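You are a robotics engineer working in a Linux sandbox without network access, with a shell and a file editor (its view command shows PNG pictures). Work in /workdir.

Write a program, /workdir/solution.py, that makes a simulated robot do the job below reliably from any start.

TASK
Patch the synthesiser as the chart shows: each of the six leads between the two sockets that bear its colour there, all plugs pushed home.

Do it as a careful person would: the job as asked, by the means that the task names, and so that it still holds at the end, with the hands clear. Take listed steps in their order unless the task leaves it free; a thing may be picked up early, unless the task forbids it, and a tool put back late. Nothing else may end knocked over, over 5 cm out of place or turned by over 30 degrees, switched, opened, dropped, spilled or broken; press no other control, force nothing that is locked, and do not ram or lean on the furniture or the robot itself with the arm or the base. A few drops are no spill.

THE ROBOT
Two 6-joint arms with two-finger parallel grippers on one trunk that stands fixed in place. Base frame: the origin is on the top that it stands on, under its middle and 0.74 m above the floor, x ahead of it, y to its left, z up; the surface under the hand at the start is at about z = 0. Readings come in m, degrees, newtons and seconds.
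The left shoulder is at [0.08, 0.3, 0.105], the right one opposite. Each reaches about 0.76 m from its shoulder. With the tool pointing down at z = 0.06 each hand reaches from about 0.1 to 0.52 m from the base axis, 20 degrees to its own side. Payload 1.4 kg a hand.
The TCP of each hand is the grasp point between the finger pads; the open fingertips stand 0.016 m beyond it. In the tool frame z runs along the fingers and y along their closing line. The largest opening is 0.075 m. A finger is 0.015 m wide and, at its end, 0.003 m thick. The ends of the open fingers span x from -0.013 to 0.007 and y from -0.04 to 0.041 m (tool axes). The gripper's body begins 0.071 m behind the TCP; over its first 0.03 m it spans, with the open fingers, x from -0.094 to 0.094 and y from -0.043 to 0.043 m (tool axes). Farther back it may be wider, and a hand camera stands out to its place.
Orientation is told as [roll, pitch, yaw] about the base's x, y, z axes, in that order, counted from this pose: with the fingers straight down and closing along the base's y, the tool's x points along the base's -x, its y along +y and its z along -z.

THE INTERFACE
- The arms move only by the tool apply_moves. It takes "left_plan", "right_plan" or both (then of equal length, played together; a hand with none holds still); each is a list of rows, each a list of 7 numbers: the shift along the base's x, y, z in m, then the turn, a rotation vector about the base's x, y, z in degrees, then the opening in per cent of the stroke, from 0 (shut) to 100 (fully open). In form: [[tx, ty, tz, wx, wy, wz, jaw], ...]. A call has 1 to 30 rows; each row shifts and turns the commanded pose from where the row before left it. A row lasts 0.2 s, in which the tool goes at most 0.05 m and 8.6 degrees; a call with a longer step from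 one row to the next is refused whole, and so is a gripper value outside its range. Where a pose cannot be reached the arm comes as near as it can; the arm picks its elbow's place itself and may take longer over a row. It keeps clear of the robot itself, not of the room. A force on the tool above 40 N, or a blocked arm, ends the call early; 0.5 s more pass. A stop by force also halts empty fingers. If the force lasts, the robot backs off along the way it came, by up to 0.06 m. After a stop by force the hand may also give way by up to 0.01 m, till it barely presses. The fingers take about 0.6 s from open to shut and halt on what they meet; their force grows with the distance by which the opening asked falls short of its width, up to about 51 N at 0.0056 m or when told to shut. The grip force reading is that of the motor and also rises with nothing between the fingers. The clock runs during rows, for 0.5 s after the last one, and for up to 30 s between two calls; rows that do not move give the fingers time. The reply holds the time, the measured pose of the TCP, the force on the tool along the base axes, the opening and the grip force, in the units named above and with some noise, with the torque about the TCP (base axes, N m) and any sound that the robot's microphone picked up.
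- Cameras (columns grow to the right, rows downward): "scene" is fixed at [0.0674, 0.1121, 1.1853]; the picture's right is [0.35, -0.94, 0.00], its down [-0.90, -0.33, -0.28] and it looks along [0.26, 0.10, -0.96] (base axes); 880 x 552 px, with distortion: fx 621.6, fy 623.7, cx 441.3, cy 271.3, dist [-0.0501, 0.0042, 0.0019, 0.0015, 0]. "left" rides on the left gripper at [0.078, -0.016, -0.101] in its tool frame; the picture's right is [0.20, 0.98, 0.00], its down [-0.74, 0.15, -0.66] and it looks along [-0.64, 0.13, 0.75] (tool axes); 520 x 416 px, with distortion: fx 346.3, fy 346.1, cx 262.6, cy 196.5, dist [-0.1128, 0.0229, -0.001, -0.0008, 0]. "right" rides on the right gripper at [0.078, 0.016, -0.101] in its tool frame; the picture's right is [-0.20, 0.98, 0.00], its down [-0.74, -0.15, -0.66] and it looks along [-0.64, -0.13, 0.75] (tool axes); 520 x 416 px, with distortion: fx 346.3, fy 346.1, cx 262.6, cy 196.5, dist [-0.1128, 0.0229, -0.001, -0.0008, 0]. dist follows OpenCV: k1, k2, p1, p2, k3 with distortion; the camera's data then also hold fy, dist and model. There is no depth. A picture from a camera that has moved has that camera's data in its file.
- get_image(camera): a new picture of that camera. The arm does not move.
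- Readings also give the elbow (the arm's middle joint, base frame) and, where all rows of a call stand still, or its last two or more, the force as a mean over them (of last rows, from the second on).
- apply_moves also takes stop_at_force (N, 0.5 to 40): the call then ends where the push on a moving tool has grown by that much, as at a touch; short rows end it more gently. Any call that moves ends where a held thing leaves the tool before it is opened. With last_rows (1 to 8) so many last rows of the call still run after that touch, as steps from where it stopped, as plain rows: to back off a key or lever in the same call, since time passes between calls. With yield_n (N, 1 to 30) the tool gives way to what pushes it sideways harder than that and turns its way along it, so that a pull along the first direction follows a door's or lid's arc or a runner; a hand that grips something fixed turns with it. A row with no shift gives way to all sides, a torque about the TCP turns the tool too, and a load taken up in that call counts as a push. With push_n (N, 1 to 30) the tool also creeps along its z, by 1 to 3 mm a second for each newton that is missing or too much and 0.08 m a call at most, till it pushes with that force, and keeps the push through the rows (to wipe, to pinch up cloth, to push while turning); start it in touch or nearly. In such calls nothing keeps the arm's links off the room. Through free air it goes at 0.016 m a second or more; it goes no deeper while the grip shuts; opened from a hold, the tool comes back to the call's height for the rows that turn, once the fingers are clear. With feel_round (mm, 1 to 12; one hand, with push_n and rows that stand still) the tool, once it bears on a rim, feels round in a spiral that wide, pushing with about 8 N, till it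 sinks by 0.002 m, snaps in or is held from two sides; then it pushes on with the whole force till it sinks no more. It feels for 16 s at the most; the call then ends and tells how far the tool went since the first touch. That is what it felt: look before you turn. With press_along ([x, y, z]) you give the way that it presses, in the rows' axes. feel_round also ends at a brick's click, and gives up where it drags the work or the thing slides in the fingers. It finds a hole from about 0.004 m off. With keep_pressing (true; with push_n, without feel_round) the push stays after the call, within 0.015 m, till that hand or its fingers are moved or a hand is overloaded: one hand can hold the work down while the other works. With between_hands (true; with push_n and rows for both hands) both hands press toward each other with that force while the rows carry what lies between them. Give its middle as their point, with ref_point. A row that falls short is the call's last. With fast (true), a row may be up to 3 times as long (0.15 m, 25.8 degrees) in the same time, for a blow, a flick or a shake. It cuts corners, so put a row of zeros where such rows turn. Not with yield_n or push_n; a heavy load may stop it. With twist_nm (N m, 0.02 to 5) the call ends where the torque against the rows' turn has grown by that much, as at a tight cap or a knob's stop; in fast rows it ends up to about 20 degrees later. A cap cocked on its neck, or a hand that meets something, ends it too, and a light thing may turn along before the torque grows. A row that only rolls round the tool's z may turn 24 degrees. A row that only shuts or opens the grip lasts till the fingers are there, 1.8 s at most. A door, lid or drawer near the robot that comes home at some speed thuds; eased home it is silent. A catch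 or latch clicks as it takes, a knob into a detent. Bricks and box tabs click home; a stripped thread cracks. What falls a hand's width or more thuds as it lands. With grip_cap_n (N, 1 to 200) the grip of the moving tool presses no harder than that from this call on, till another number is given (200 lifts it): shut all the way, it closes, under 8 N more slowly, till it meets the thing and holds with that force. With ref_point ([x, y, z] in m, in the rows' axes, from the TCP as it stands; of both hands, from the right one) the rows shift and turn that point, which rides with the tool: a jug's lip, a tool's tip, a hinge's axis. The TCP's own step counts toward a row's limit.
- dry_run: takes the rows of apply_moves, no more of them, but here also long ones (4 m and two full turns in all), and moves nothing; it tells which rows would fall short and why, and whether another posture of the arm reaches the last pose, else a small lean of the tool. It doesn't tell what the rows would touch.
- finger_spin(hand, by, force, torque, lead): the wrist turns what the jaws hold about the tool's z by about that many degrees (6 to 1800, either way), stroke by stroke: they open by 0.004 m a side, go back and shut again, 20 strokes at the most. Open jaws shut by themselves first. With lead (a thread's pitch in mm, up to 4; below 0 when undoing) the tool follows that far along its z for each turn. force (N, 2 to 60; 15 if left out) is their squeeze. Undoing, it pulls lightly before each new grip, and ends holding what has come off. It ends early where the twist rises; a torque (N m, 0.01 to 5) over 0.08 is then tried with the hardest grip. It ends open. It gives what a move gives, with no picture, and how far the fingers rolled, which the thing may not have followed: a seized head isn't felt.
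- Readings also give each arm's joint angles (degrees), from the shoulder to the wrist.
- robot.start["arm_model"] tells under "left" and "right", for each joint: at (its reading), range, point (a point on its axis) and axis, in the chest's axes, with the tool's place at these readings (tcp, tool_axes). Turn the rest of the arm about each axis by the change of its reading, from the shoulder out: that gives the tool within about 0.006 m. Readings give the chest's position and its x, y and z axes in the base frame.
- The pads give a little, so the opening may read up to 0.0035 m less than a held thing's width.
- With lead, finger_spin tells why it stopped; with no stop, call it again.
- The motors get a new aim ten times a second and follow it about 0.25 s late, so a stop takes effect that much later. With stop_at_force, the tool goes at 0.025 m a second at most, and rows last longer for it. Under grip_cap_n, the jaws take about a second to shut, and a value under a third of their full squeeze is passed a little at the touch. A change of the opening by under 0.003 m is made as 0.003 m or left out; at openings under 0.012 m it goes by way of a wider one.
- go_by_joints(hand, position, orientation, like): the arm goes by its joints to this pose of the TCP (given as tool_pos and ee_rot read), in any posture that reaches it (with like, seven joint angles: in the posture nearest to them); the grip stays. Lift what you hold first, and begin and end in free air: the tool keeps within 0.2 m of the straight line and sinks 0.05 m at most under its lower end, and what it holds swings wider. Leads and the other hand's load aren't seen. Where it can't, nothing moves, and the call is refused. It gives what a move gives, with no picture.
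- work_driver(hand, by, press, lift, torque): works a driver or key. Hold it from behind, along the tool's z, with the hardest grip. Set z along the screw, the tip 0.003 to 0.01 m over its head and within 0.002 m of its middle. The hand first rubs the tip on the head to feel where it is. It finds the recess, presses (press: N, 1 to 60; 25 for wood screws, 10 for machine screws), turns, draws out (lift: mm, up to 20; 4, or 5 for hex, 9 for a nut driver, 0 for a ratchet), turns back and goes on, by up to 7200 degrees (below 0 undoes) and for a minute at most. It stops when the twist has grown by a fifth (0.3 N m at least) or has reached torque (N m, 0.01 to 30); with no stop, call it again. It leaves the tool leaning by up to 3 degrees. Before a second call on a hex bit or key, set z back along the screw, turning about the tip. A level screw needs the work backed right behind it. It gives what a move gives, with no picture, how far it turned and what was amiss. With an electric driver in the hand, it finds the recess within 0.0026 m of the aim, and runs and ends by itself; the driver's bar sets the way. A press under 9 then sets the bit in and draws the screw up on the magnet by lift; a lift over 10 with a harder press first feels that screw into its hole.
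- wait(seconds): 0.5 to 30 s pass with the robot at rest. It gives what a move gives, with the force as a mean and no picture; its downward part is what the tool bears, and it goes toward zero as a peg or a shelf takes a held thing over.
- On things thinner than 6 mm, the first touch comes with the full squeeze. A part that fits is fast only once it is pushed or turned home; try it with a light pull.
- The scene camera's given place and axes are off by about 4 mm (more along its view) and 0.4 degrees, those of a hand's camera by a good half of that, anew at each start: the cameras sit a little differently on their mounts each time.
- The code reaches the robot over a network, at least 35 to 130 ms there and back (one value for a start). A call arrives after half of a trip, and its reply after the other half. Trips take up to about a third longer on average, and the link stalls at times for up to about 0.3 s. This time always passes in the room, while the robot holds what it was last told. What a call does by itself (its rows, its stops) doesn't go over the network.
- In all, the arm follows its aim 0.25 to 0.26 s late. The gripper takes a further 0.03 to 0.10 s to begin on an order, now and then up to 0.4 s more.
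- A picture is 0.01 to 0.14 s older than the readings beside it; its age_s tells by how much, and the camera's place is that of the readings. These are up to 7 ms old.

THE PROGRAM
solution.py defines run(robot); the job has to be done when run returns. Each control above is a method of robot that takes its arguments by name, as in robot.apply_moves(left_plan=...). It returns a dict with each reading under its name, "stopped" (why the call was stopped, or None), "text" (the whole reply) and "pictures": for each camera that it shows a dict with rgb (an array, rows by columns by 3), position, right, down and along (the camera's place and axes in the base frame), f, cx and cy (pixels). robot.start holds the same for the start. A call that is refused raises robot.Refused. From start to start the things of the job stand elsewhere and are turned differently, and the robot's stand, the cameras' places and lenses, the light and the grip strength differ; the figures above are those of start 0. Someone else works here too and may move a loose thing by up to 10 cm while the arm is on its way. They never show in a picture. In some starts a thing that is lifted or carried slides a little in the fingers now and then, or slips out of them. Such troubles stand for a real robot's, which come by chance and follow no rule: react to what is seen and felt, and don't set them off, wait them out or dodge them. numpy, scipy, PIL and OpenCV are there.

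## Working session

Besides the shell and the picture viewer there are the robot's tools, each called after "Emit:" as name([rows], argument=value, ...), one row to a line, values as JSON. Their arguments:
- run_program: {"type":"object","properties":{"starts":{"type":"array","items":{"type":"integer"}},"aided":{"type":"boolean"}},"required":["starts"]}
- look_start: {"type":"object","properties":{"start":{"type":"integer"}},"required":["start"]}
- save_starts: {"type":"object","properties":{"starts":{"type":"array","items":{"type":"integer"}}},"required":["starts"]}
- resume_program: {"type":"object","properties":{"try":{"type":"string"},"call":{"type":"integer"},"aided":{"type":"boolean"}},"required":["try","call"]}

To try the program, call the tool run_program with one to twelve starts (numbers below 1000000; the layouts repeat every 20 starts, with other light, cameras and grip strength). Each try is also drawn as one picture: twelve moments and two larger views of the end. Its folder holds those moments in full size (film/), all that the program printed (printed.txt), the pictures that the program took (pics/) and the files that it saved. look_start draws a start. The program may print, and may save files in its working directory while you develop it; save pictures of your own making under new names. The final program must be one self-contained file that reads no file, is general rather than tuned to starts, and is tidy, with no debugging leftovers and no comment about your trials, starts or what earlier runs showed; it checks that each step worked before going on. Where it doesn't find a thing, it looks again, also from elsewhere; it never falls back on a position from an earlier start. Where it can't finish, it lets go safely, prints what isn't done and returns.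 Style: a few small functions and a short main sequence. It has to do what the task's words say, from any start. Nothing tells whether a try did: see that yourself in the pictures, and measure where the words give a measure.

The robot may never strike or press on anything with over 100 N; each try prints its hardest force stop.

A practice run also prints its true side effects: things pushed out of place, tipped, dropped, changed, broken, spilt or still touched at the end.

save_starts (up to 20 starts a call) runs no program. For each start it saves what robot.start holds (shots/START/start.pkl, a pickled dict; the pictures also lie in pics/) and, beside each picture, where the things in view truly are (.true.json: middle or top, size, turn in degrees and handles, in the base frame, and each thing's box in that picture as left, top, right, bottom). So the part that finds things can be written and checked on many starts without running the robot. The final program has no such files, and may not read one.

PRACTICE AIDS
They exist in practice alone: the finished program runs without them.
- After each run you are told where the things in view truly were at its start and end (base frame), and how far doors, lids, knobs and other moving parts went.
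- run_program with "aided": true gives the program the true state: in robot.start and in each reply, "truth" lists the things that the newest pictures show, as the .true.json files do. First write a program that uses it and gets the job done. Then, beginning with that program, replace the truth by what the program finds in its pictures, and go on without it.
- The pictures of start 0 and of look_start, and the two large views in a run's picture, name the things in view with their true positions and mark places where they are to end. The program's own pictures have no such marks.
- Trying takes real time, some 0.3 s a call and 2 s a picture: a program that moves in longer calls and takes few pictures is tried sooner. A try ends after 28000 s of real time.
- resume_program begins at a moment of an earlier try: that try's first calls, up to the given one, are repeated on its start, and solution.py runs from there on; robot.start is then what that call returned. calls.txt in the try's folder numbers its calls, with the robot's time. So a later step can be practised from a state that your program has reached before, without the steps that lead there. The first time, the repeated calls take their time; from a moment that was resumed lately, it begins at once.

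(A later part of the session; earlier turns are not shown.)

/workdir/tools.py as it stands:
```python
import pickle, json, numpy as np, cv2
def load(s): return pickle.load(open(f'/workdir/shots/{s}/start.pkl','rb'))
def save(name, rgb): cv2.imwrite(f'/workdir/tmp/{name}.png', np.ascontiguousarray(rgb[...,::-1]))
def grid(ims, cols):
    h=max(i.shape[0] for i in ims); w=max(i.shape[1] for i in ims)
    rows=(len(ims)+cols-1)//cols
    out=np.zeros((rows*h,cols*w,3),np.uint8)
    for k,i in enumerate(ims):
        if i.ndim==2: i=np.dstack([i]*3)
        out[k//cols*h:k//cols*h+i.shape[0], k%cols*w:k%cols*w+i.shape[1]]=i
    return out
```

View /workdir/tmp/g0.png

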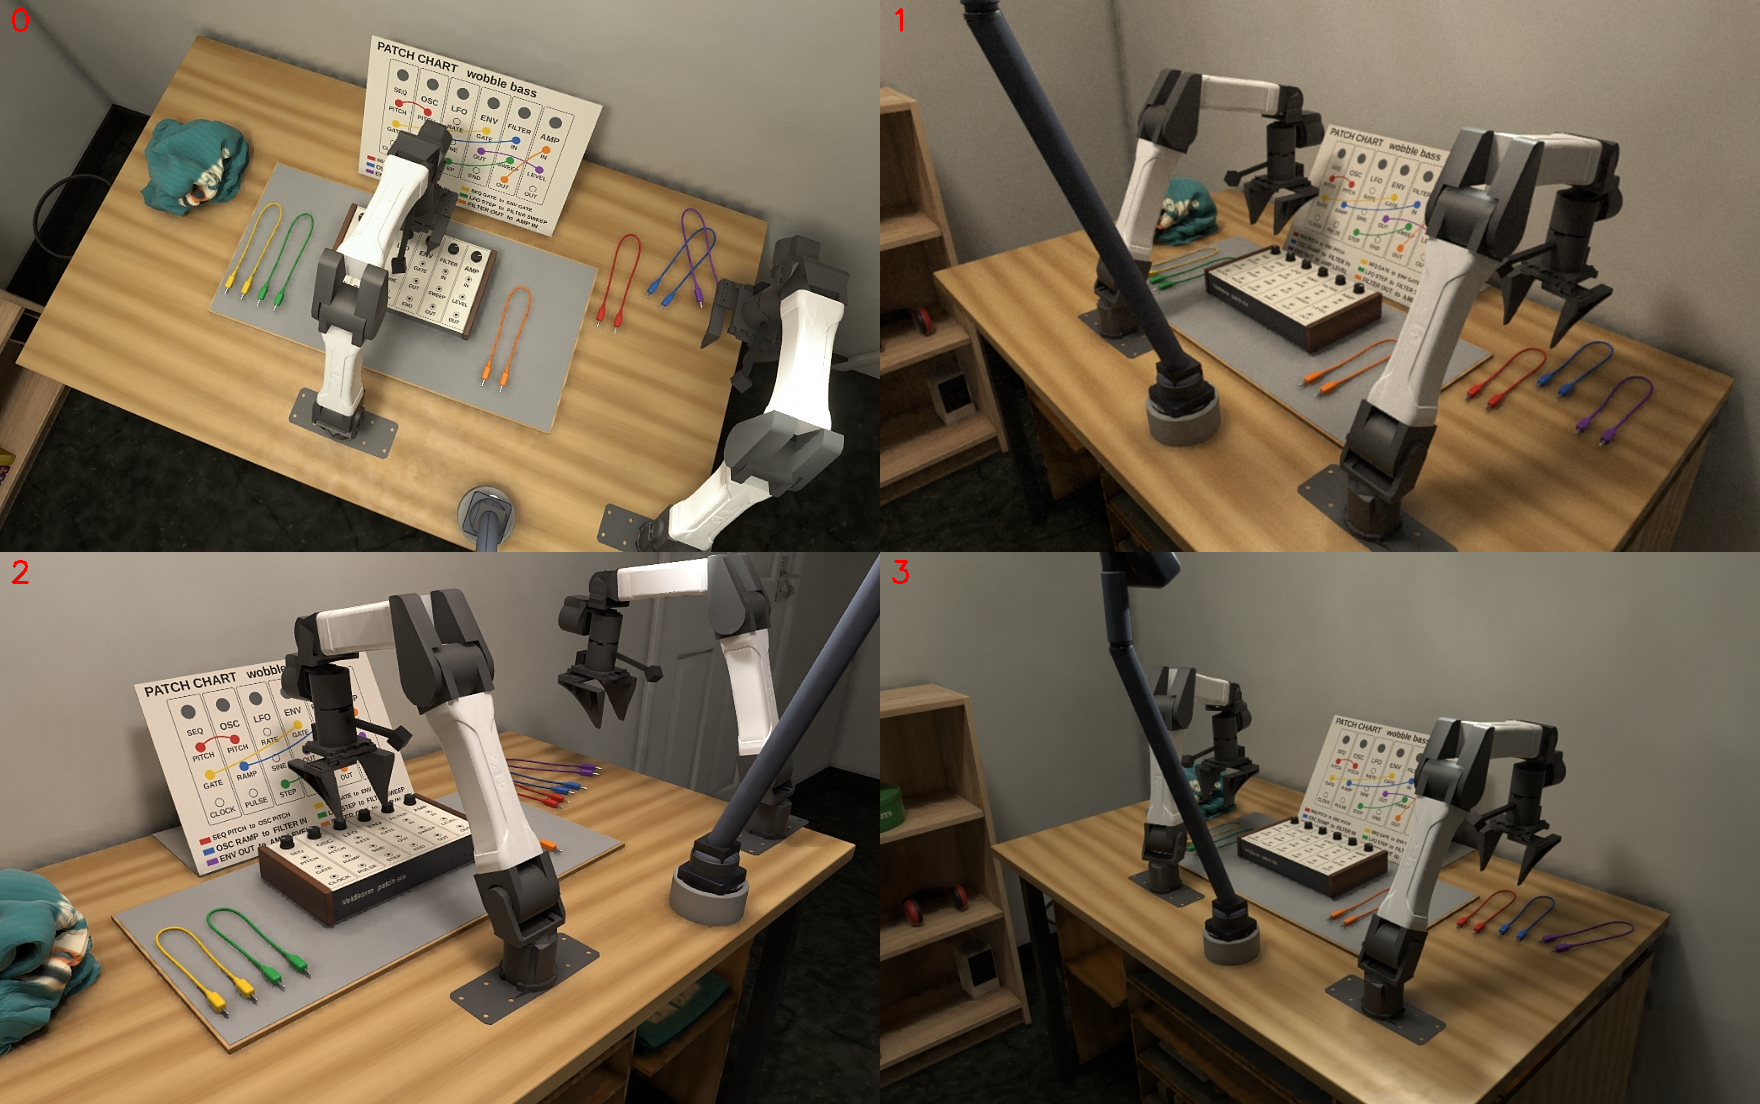

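View /workdir/tmp/g1.png

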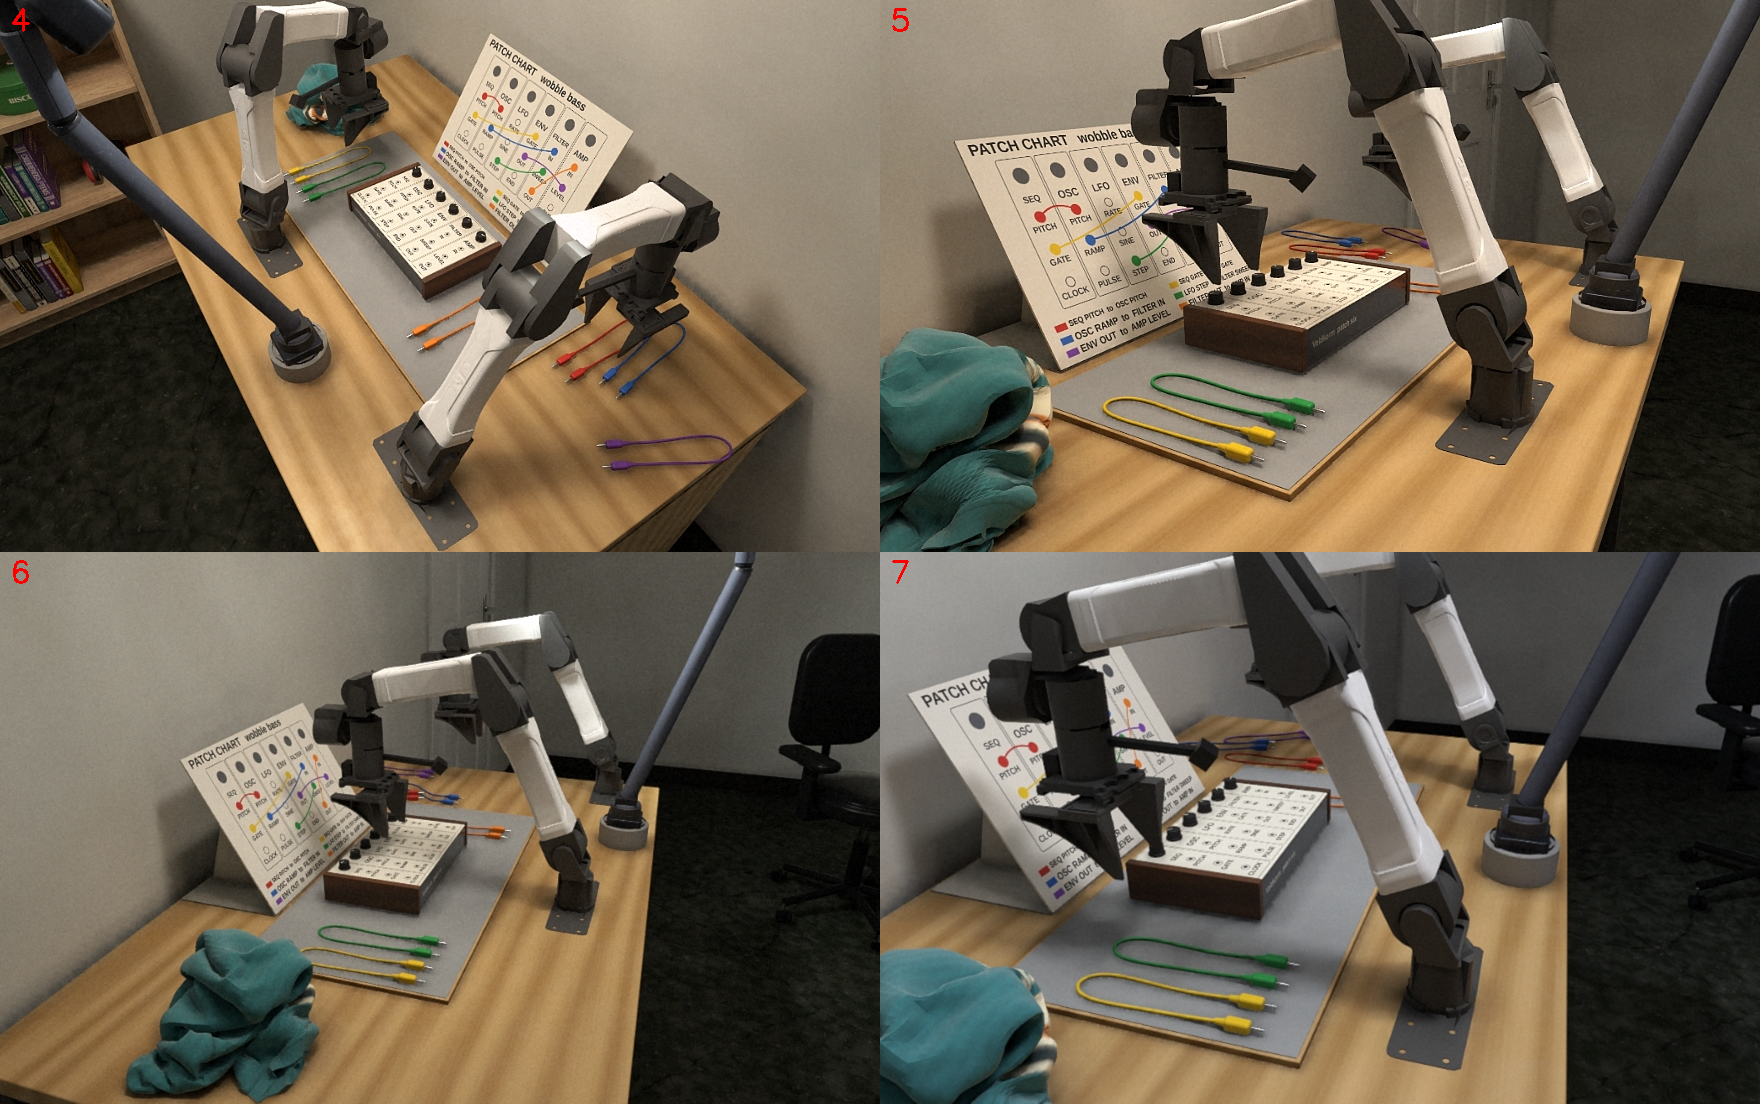

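View /workdir/tmp/g2.png

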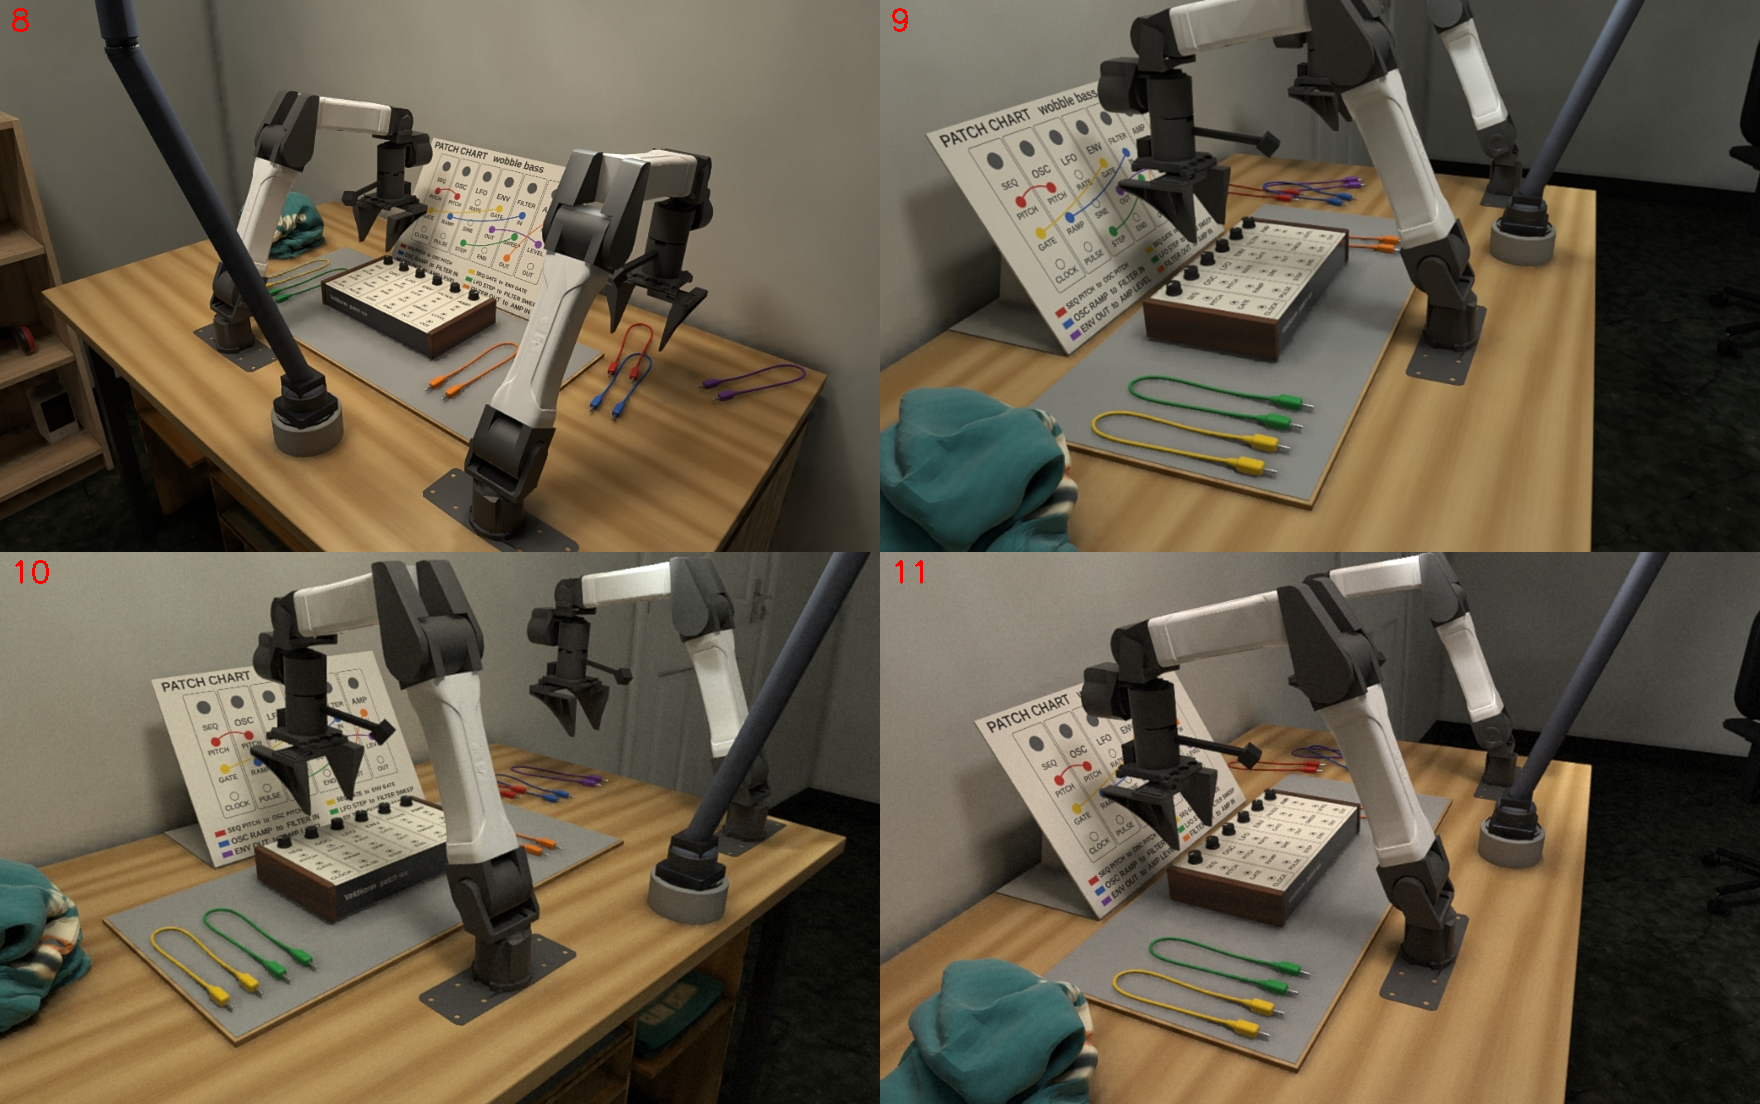

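View /workdir/tmp/g3.png

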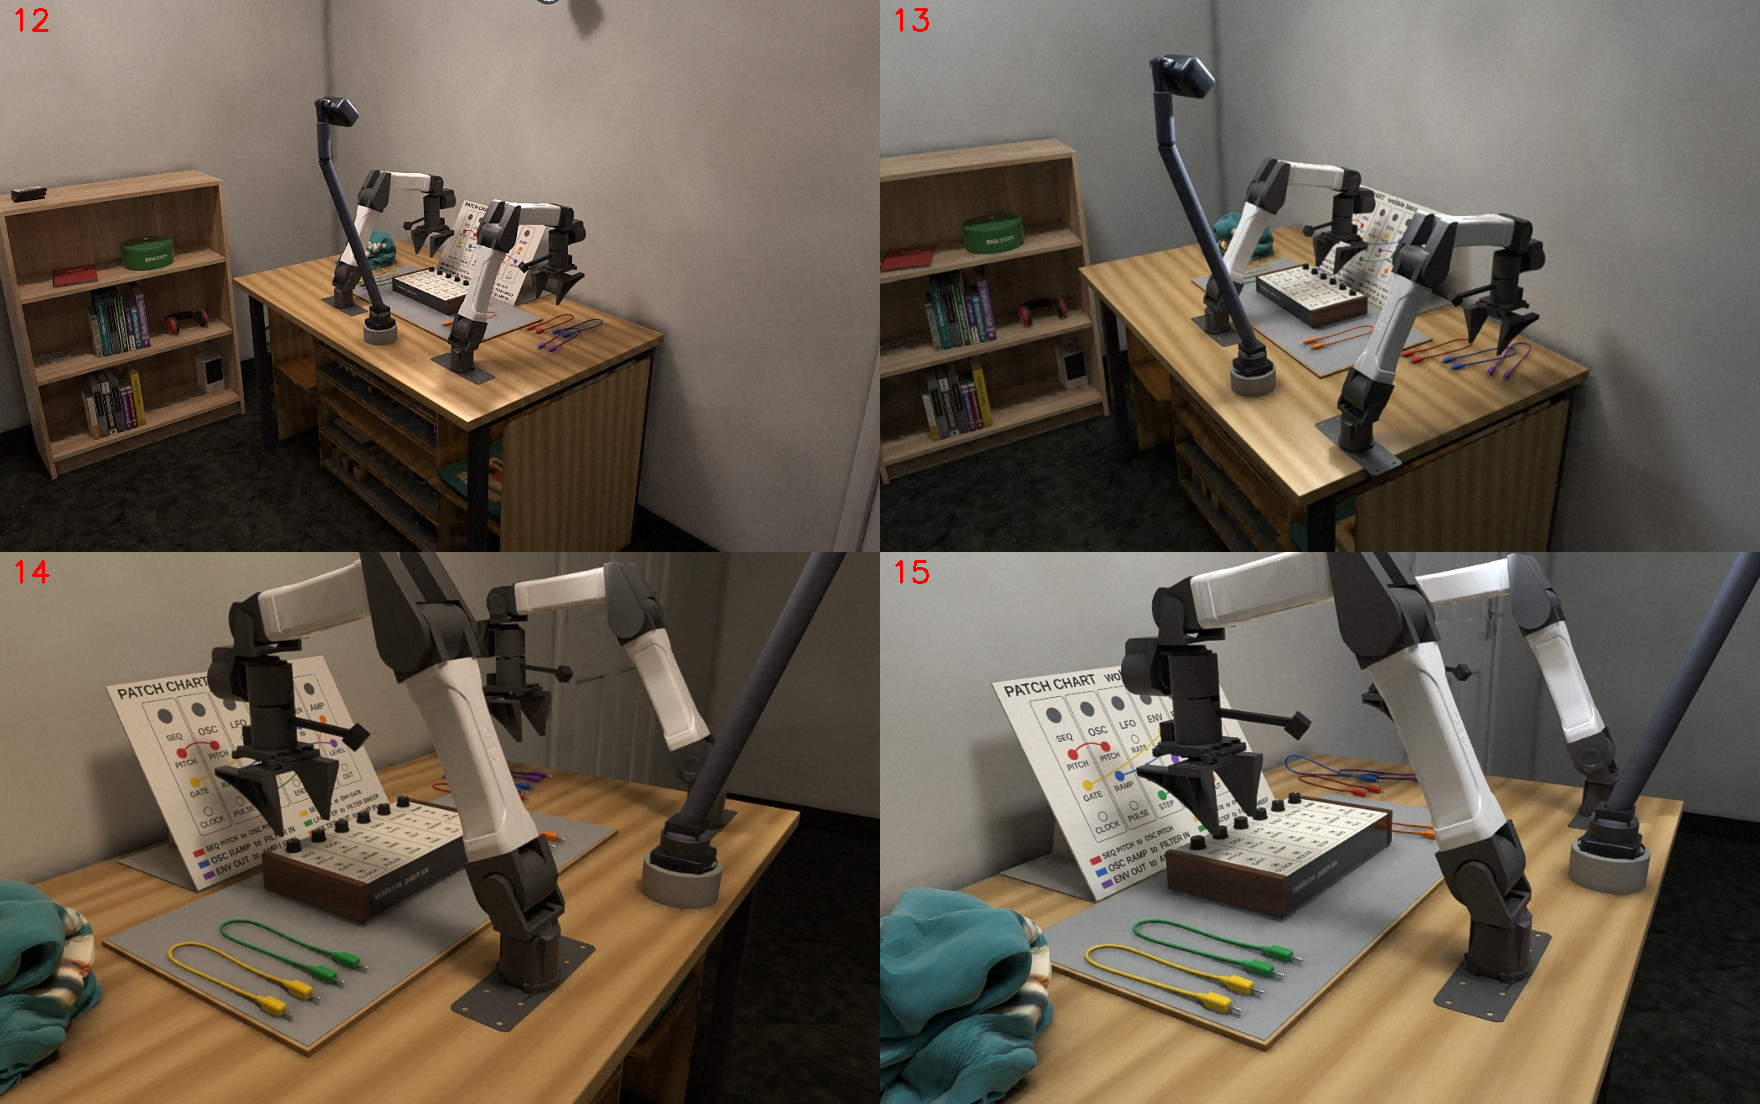

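View /workdir/tmp/g4.png

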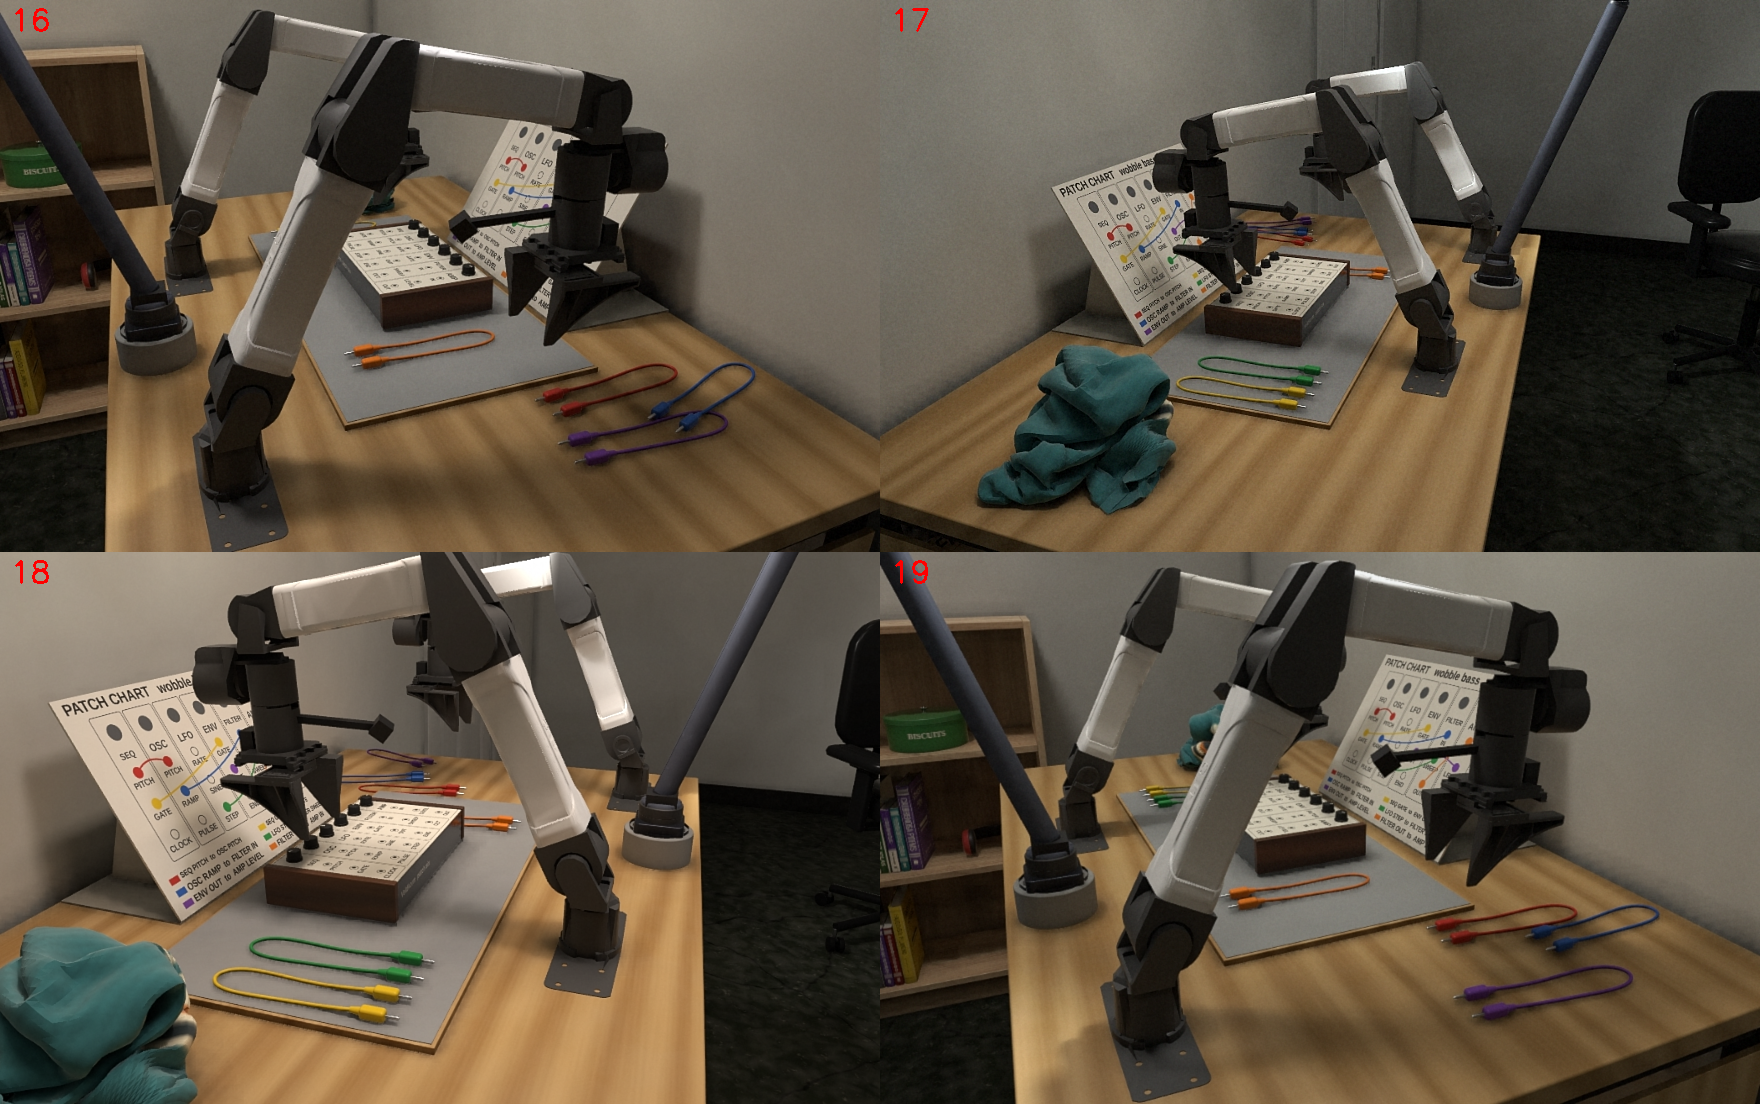

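```bash
cd /workdir; python3 -c "
from tools import *
names=set()
for s in range(20):
    T={}
    for c in ['scene','left','right']:
        for t in json.load(open(f'shots/{s}/pics/000_{c}.true.json'))['things']:
            T[(t['name'],tuple(t.get('centre',t.get('top',[]))))]=t; names.add(t['name'])
    print(s, '; '.join(f\"{t['name'][:3]} {t['centre'][0]:.3f} {t['centre'][1]:.3f} {t['centre'][2]*1000:.0f} y{t['yaw']:.0f}\" for k,t in sorted(T.items()) if 'plug' in t['name']))
    for k,t in T.items():
        if 'plug' not in t['name'] and 'lead' not in t['name']: print('   ',t)
print(names)
"
```

```text
0 blu 0.494 -0.208 6 y68; blu 0.509 -0.174 6 y70; gre 0.230 0.506 15 y91; gre 0.230 0.541 15 y91; pur 0.525 -0.266 7 y118; pur 0.545 -0.306 6 y121; red 0.421 -0.128 6 y90; red 0.421 -0.092 6 y90; yel 0.229 0.576 15 y91; yel 0.229 0.611 15 y91
1 blu 0.449 -0.342 6 y89; blu 0.449 -0.307 6 y89; gre 0.195 0.364 15 y89; gre 0.196 0.399 15 y89; ora 0.188 -0.061 15 y89; pur 0.390 -0.399 6 y91; pur 0.391 -0.434 6 y91; red 0.347 -0.247 6 y92; red 0.349 -0.282 6 y92; yel 0.196 0.434 15 y89
2 blu 0.395 -0.162 6 y111; blu 0.396 -0.198 6 y106; gre 0.237 0.542 15 y91; gre 0.238 0.507 15 y91; ora 0.247 0.047 15 y91; pur 0.424 -0.274 6 y120; pur 0.441 -0.304 6 y120; red 0.369 -0.100 6 y94; red 0.377 -0.128 6 y93; yel 0.235 0.612 15 y91; yel 0.236 0.577 15 y91
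3 blu 0.391 -0.316 6 y97; blu 0.395 -0.351 6 y97; gre 0.203 0.397 15 y90; ora 0.203 -0.063 15 y90; pur 0.406 -0.425 6 y67; pur 0.419 -0.392 6 y67; red 0.360 -0.244 6 y97; red 0.364 -0.279 6 y97; yel 0.203 0.433 15 y90; yel 0.203 0.467 15 y90
4 blu 0.418 -0.315 6 y98; blu 0.423 -0.350 6 y98; gre 0.190 0.357 15 y91; gre 0.190 0.392 15 y91; pur 0.320 -0.441 6 y61; pur 0.337 -0.411 6 y61; red 0.373 -0.284 6 y90; red 0.373 -0.249 6 y90; yel 0.189 0.427 15 y91; yel 0.189 0.462 15 y91
5 blu 0.530 -0.285 6 y81; blu 0.535 -0.250 6 y81; gre 0.228 0.413 15 y90; gre 0.229 0.448 15 y90; pur 0.372 -0.346 6 y56; pur 0.391 -0.317 6 y56; red 0.445 -0.187 6 y94; red 0.448 -0.222 6 y94; yel 0.229 0.483 15 y90; yel 0.229 0.518 15 y90
6 blu 0.408 -0.128 6 y86; blu 0.410 -0.093 6 y86; gre 0.253 0.513 15 y90; gre 0.253 0.547 15 y90; pur 0.525 -0.292 6 y86; pur 0.527 -0.257 6 y86; red 0.500 -0.095 6 y109; red 0.511 -0.128 6 y109; yel 0.253 0.583 15 y90; yel 0.253 0.617 15 y90
7 blu 0.521 -0.363 6 y106; blu 0.531 -0.397 6 y106; gre 0.230 0.348 15 y91; gre 0.231 0.313 15 y91; pur 0.447 -0.465 6 y119; pur 0.463 -0.495 6 y118; red 0.390 -0.321 6 y89; red 0.391 -0.286 6 y89; yel 0.229 0.418 15 y91; yel 0.230 0.383 15 y91
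8 blu 0.342 -0.272 6 y98; blu 0.347 -0.306 6 y99; gre 0.203 0.363 15 y90; gre 0.203 0.397 15 y90; ora 0.203 -0.063 15 y90; pur 0.496 -0.414 6 y63; pur 0.512 -0.382 6 y64; red 0.442 -0.244 6 y105; red 0.453 -0.278 7 y107; yel 0.203 0.433 15 y90
9 blu 0.340 -0.145 6 y75; blu 0.348 -0.111 6 y75; gre 0.189 0.546 15 y91; gre 0.190 0.511 15 y91; pur 0.344 -0.220 6 y117; pur 0.360 -0.251 6 y117; red 0.444 -0.135 6 y88; red 0.446 -0.100 6 y86; yel 0.188 0.581 15 y91; yel 0.188 0.616 15 y91
10 blu 0.380 -0.188 6 y92; blu 0.381 -0.223 6 y92; gre 0.220 0.493 15 y92; gre 0.221 0.458 15 y92; pur 0.387 -0.315 6 y104; pur 0.395 -0.349 6 y104; red 0.449 -0.148 6 y97; red 0.454 -0.183 6 y97; yel 0.218 0.563 15 y92; yel 0.219 0.528 15 y92
11 blu 0.326 -0.265 6 y57; blu 0.349 -0.231 6 y58; gre 0.198 0.409 15 y89; gre 0.198 0.444 15 y89; pur 0.328 -0.315 7 y103; pur 0.342 -0.349 6 y101; red 0.430 -0.202 6 y103; red 0.438 -0.236 6 y103; yel 0.199 0.479 15 y89; yel 0.199 0.514 15 y89
    {'name': 'patch tempo knob', 'centre': [0.392, 0.299, 0.068], 'handles': [[0.392, 0.299, 0.07]], 'moves': 'turns', 'axis': [0.0, 0.0, -1.0], 'pivot': [0.392, 0.299, 0.061], 'now': 60.0, 'shut_open': [0.0, 270.0]}
12 blu 0.431 -0.306 6 y88; blu 0.435 -0.345 7 y87; ora 0.202 -0.067 15 y90; pur 0.322 -0.348 6 y101; pur 0.330 -0.383 6 y101; red 0.392 -0.239 6 y94; red 0.394 -0.274 6 y94
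    {'name': 'patch tempo knob', 'centre': [0.398, 0.251, 0.068], 'handles': [[0.398, 0.251, 0.07]], 'moves': 'turns', 'axis': [0.0, 0.0, -1.0], 'pivot': [0.398, 0.251, 0.061], 'now': 60.0, 'shut_open': [0.0, 270.0]}
    {'name': 'patch tune knob', 'centre': [0.398, 0.205, 0.068], 'handles': [[0.398, 0.205, 0.07]], 'moves': 'turns', 'axis': [0.0, 0.0, -1.0], 'pivot': [0.398, 0.205, 0.061], 'now': 91.0, 'shut_open': [0.0, 270.0]}
    {'name': 'patch rate knob', 'centre': [0.398, 0.159, 0.068], 'handles': [[0.398, 0.159, 0.07]], 'moves': 'turns', 'axis': [0.0, 0.0, -1.0], 'pivot': [0.398, 0.159, 0.061], 'now': 122.0, 'shut_open': [0.0, 270.0]}
13 blu 0.425 -0.196 6 y82; blu 0.430 -0.161 6 y86; ora 0.203 0.053 15 y90; ora 0.203 0.087 15 y90; pur 0.477 -0.255 6 y112; pur 0.491 -0.289 6 y112; red 0.368 -0.120 6 y87; red 0.370 -0.085 6 y87
    {'name': 'patch rate knob', 'centre': [0.399, 0.313, 0.068], 'handles': [[0.399, 0.313, 0.07]], 'moves': 'turns', 'axis': [0.0, 0.0, -1.0], 'pivot': [0.399, 0.313, 0.061], 'now': 122.0, 'shut_open': [0.0, 270.0]}
    {'name': 'patch decay knob', 'centre': [0.399, 0.267, 0.068], 'handles': [[0.399, 0.267, 0.07]], 'moves': 'turns', 'axis': [0.0, 0.0, -1.0], 'pivot': [0.399, 0.267, 0.061], 'now': 153.3, 'shut_open': [0.0, 270.0]}
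14 blu 0.407 -0.294 6 y89; blu 0.407 -0.259 6 y89; gre 0.216 0.443 15 y91; gre 0.217 0.408 15 y91; ora 0.222 -0.052 15 y91; pur 0.418 -0.351 6 y96; pur 0.422 -0.386 6 y96; red 0.382 -0.227 6 y90; red 0.382 -0.192 6 y90; yel 0.215 0.513 15 y91; yel 0.216 0.478 15 y91
15 blu 0.499 -0.294 7 y-172; blu 0.508 -0.317 6 y-170; gre 0.253 0.413 15 y90; gre 0.253 0.447 15 y90; pur 0.410 -0.344 6 y98; pur 0.415 -0.378 6 y98; red 0.459 -0.229 6 y75; red 0.472 -0.193 6 y81; yel 0.253 0.483 15 y90; yel 0.253 0.517 15 y90
16 blu 0.536 -0.371 6 y110; blu 0.549 -0.404 6 y108; ora 0.253 -0.147 15 y90; ora 0.253 -0.113 15 y90; pur 0.415 -0.416 6 y87; pur 0.417 -0.381 6 y87; red 0.436 -0.293 6 y96; red 0.440 -0.327 6 y96
    {'name': 'patch tempo knob', 'centre': [0.449, 0.205, 0.068], 'handles': [[0.449, 0.205, 0.07]], 'moves': 'turns', 'axis': [0.0, 0.0, -1.0], 'pivot': [0.449, 0.205, 0.061], 'now': 60.0, 'shut_open': [0.0, 270.0]}
    {'name': 'patch tune knob', 'centre': [0.449, 0.159, 0.068], 'handles': [[0.449, 0.159, 0.07]], 'moves': 'turns', 'axis': [0.0, 0.0, -1.0], 'pivot': [0.449, 0.159, 0.061], 'now': 91.0, 'shut_open': [0.0, 270.0]}
17 blu 0.500 -0.267 6 y99; blu 0.510 -0.300 6 y97; gre 0.228 0.444 15 y91; gre 0.229 0.409 15 y91; pur 0.523 -0.365 6 y123; pur 0.538 -0.397 6 y124; red 0.472 -0.232 6 y75; red 0.480 -0.195 6 y78; yel 0.227 0.479 15 y91; yel 0.227 0.514 15 y91
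18 blu 0.474 -0.258 6 y111; blu 0.487 -0.291 6 y111; gre 0.233 0.412 15 y91; gre 0.233 0.447 15 y91; pur 0.500 -0.394 6 y63; pur 0.515 -0.363 6 y63; red 0.383 -0.188 6 y98; red 0.388 -0.223 6 y98; yel 0.232 0.482 15 y91; yel 0.232 0.517 15 y91
19 blu 0.528 -0.306 6 y94; blu 0.531 -0.341 6 y94; gre 0.215 0.390 15 y91; gre 0.216 0.355 15 y91; pur 0.375 -0.418 6 y86; pur 0.377 -0.383 6 y86; red 0.431 -0.277 6 y88; red 0.433 -0.242 6 y88; yel 0.214 0.460 15 y91; yel 0.215 0.425 15 y91
{'purple lead', 'yellow lead', 'orange lead', 'green plug', 'patch decay knob', 'blue lead', 'patch tune knob', 'orange plug', 'red plug', 'red lead', 'purple plug', 'patch rate knob', 'green lead', 'blue plug', 'yellow plug', 'patch tempo knob'}
```

```bash
cd /workdir
cat > solution.py <<'E'
import numpy as np, time, pickle
from scipy.spatial.transform import Rotation as Rot
R0=np.diag([-1.,1,-1])
def pose(r,h): return np.array(r[h+'_tool_pos']), Rot.from_euler('xyz',r[h+'_ee_rot'],degrees=True).as_matrix()@R0
def ori(*rpy): return Rot.from_euler('xyz',rpy,degrees=True).as_matrix()@R0
def run(robot):
    st={'r':robot.start}
    def go(h,p,R,jaw=100,step=0.03):
        p0,Ra=pose(st['r'],h)
        d=np.array(p)-p0; w=Rot.from_matrix(R@Ra.T).as_rotvec(degrees=True)
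        n=int(max(np.linalg.norm(d)/step,np.linalg.norm(w)/7,1))+1
        t=time.time()
        r=robot.apply_moves(**{h+'_plan':[[*(d/n),*(w/n),jaw]]*n})
        st['r']=r
        print('go',h,p,n,'real %.2f'%(time.time()-t),list(r['pictures'].keys()) if 'pictures' in r else None); print(r['text'])
    def pic(c):
        t=time.time(); r=robot.get_image(camera=c); print('pic',c,'real %.2f'%(time.time()-t),list(r.keys()))
    print([m for m in dir(robot) if not m.startswith('__')])
    print(robot.start.get('truth'))
    go('left',[0.36,0.3,0.2],ori(0,0,0)); pic('left')
    go('left',[0.25,0.3,0.2],ori(0,15,0)); pic('left')
    go('left',[0.3,0.3,0.2],ori(0,-30,0)); pic('left')
    go('left',[0.3,0.3,0.2],ori(0,0,0))
    go('left',[0.3,0.1,0.2],ori(0,0,0),jaw=16)
    go('right',[0.3,-0.15,0.15],ori(0,0,80)); pic('right'); pic('scene')
    go('right',[0.3,-0.1,0.2],ori(30,0,80)); pic('right')
    print(robot.dry_run(right_plan=[[0.3,0,0,0,0,0,100]]))
E

```

```text
(no output)
```

Emit:
run_program(starts=[0], aided=true)

```text
start 0: the program ran to its end; ended at 12 s after 14 calls; force stops 0; side effects: none; picture: runs/002_start0/film.png
truly, at the start (base frame, m): red lead middle [0.528, -0.11, 0.003]; red plug middle [0.421, -0.092, 0.006], turned 90.0 degrees; red plug middle [0.421, -0.128, 0.006], turned 90.0 degrees; yellow lead middle [0.336, 0.595, 0.012]; yellow plug middle [0.229, 0.611, 0.015], turned 91.0 degrees; yellow plug middle [0.229, 0.576, 0.015], turned 91.0 degrees; blue lead middle [0.601, -0.23, 0.004]; blue plug middle [0.509, -0.174, 0.006], turned 70.0 degrees; blue plug middle [0.494, -0.208, 0.006], turned 68.0 degrees; green lead middle [0.337, 0.525, 0.012]; green plug middle [0.23, 0.541, 0.015], turned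 91.0 degrees; green plug middle [0.23, 0.506, 0.015], turned 91.0 degrees; purple lead middle [0.631, -0.237, 0.005]; purple plug middle [0.525, -0.266, 0.007], turned 118.0 degrees; purple plug middle [0.545, -0.306, 0.006], turned 121.0 degrees; orange lead middle [0.343, 0.065, 0.012]
truly, at the end (base frame, m): red lead middle [0.528, -0.11, 0.003]; red plug middle [0.421, -0.092, 0.006], turned 90.0 degrees; red plug middle [0.421, -0.128, 0.006], turned 90.0 degrees; yellow lead middle [0.336, 0.595, 0.012]; yellow plug middle [0.229, 0.611, 0.015], turned 91.0 degrees; yellow plug middle [0.229, 0.576, 0.015], turned 91.0 degrees; blue lead middle [0.601, -0.23, 0.004]; blue plug middle [0.509, -0.174, 0.006], turned 70.0 degrees; blue plug middle [0.494, -0.208, 0.006], turned 68.0 degrees; green lead middle [0.337, 0.525, 0.012]; green plug middle [0.23, 0.541, 0.015], turned 91.0 degrees; green plug middle [0.23, 0.506, 0.015], turned 91.0 degrees; purple lead middle [0.631, -0.237, 0.005]; purple plug middle [0.525, -0.266, 0.007], turned 118.0 degrees; purple plug middle [0.545, -0.306, 0.006], turned 121.0 degrees; orange lead middle [0.343, 0.065, 0.012]
: 'red lead', 'centre': [0.528, -0.11, 0.003], 'corners': [[0.444, -0.092, 0.006], [0.444, -0.128, 0.006], [0.6, -0.122, 0.002], [0.6, -0.098, 0.002]], 'top_z': 0.006}, {'name': 'red plug', 'centre': [0.421, -0.092, 0.006], 'size': [0.012, 0.012, 0.05], 'yaw': 90.0, 'tilt': 90, 'foot_top_z': [0.0, 0.012]}, {'name': 'red plug', 'centre': [0.421, -0.128, 0.006], 'size': [0.012, 0.012, 0.05], 'yaw': 90.0, 'tilt': 90, 'foot_top_z': [0.0, 0.012]}, {'name': 'yellow lead', 'centre': [0.336, 0.595, 0.012], 'corners': [[0.252, 0.611, 0.015], [0.252, 0.576, 0.015], [0.408, 0.583, 0.011], [0.407, 0.608, 0.011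]], 'top_z': 0.015}, {'name': 'yellow plug', 'centre': [0.229, 0.611, 0.015], 'size': [0.012, 0.012, 0.05], 'yaw': 91.0, 'tilt': 90, 'foot_top_z': [0.009, 0.021]}, {'name': 'yellow plug', 'centre': [0.229, 0.576, 0.015], 'size': [0.012, 0.012, 0.05], 'yaw': 91.0, 'tilt': 90, 'foot_top_z': [0.009, 0.021]}, {'name': 'blue lead', 'centre': [0.601, -0.23, 0.004], 'corners': [[0.515, -0.216, 0.006], [0.662, -0.269, 0.002], [0.672, -0.246, 0.003], [0.53, -0.182, 0.006]], 'top_z': 0.006}, {'name': 'blue plug', 'centre': [0.509, -0.174, 0.006], 'size': [0.012, 0.012, 0.05], 'yaw': 70.0, 'tilt': 90, 'foot_top_z': [0.0, 0.012]}, {'name': 'blue plug', 'centre': [0.494, -0.208, 0.006], 'size': [0.012, 0.012, 0.05], 'yaw': 68.0, 'tilt': 90, 'foot_top_z': [0.0, 0.012]}, {'name': 'green lead', 'centre': [0.337, 0.525, 0.012], 'corners': [[0.253, 0.541, 0.015], [0.253, 0.506, 0.015], [0.409, 0.513, 0.011], [0.408, 0.538, 0.011]], 'top_z': 0.015}, {'name': 'green plug', 'centre': [0.23, 0.541, 0.015], 'size': [0.012, 0.012, 0.05], 'yaw': 91.0, 'tilt': 90, 'foot_top_z': [0.009, 0.021]}, {'name': 'green plug', 'centre': [0.23, 0.506, 0.015], 'size': [0.012, 0.012, 0.05], 'yaw': 91.0, 'tilt': 90, 'foot_top_z': [0.009, 0.021]}, {'name': 'purple lead', 'centre': [0.631, -0.237, 0.005], 'corners': [[0.546, -0.255, 0.007], [0.565, -0.294, 0.006], [0.701, -0.218, 0.005], [0.69, -0.196, 0.002]], 'top_z': 0.007}, {'name': 'purple plug', 'centre': [0.525, -0.266, 0.007], 'size': [0.012, 0.012, 0.05], 'yaw': 118.0, 'tilt': 87, 'foot_top_z': [-0.001, 0.014]}, {'name': 'purple plug', 'centre': [0.545, -0.306, 0.006], 'size': [0.012, 0.012, 0.05], 'yaw': 121.0, 'tilt': 89, 'foot_top_z': [0.0, 0.013]}, {'name': 'orange lead', 'centre': [0.343, 0.065, 0.012], 'corners': [[0.259, 0.081, 0.015], [0.259, 0.046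, 0.015], [0.415, 0.053, 0.011], [0.414, 0.078, 0.011]], 'top_z': 0.015}], 'pictures': {}}
```

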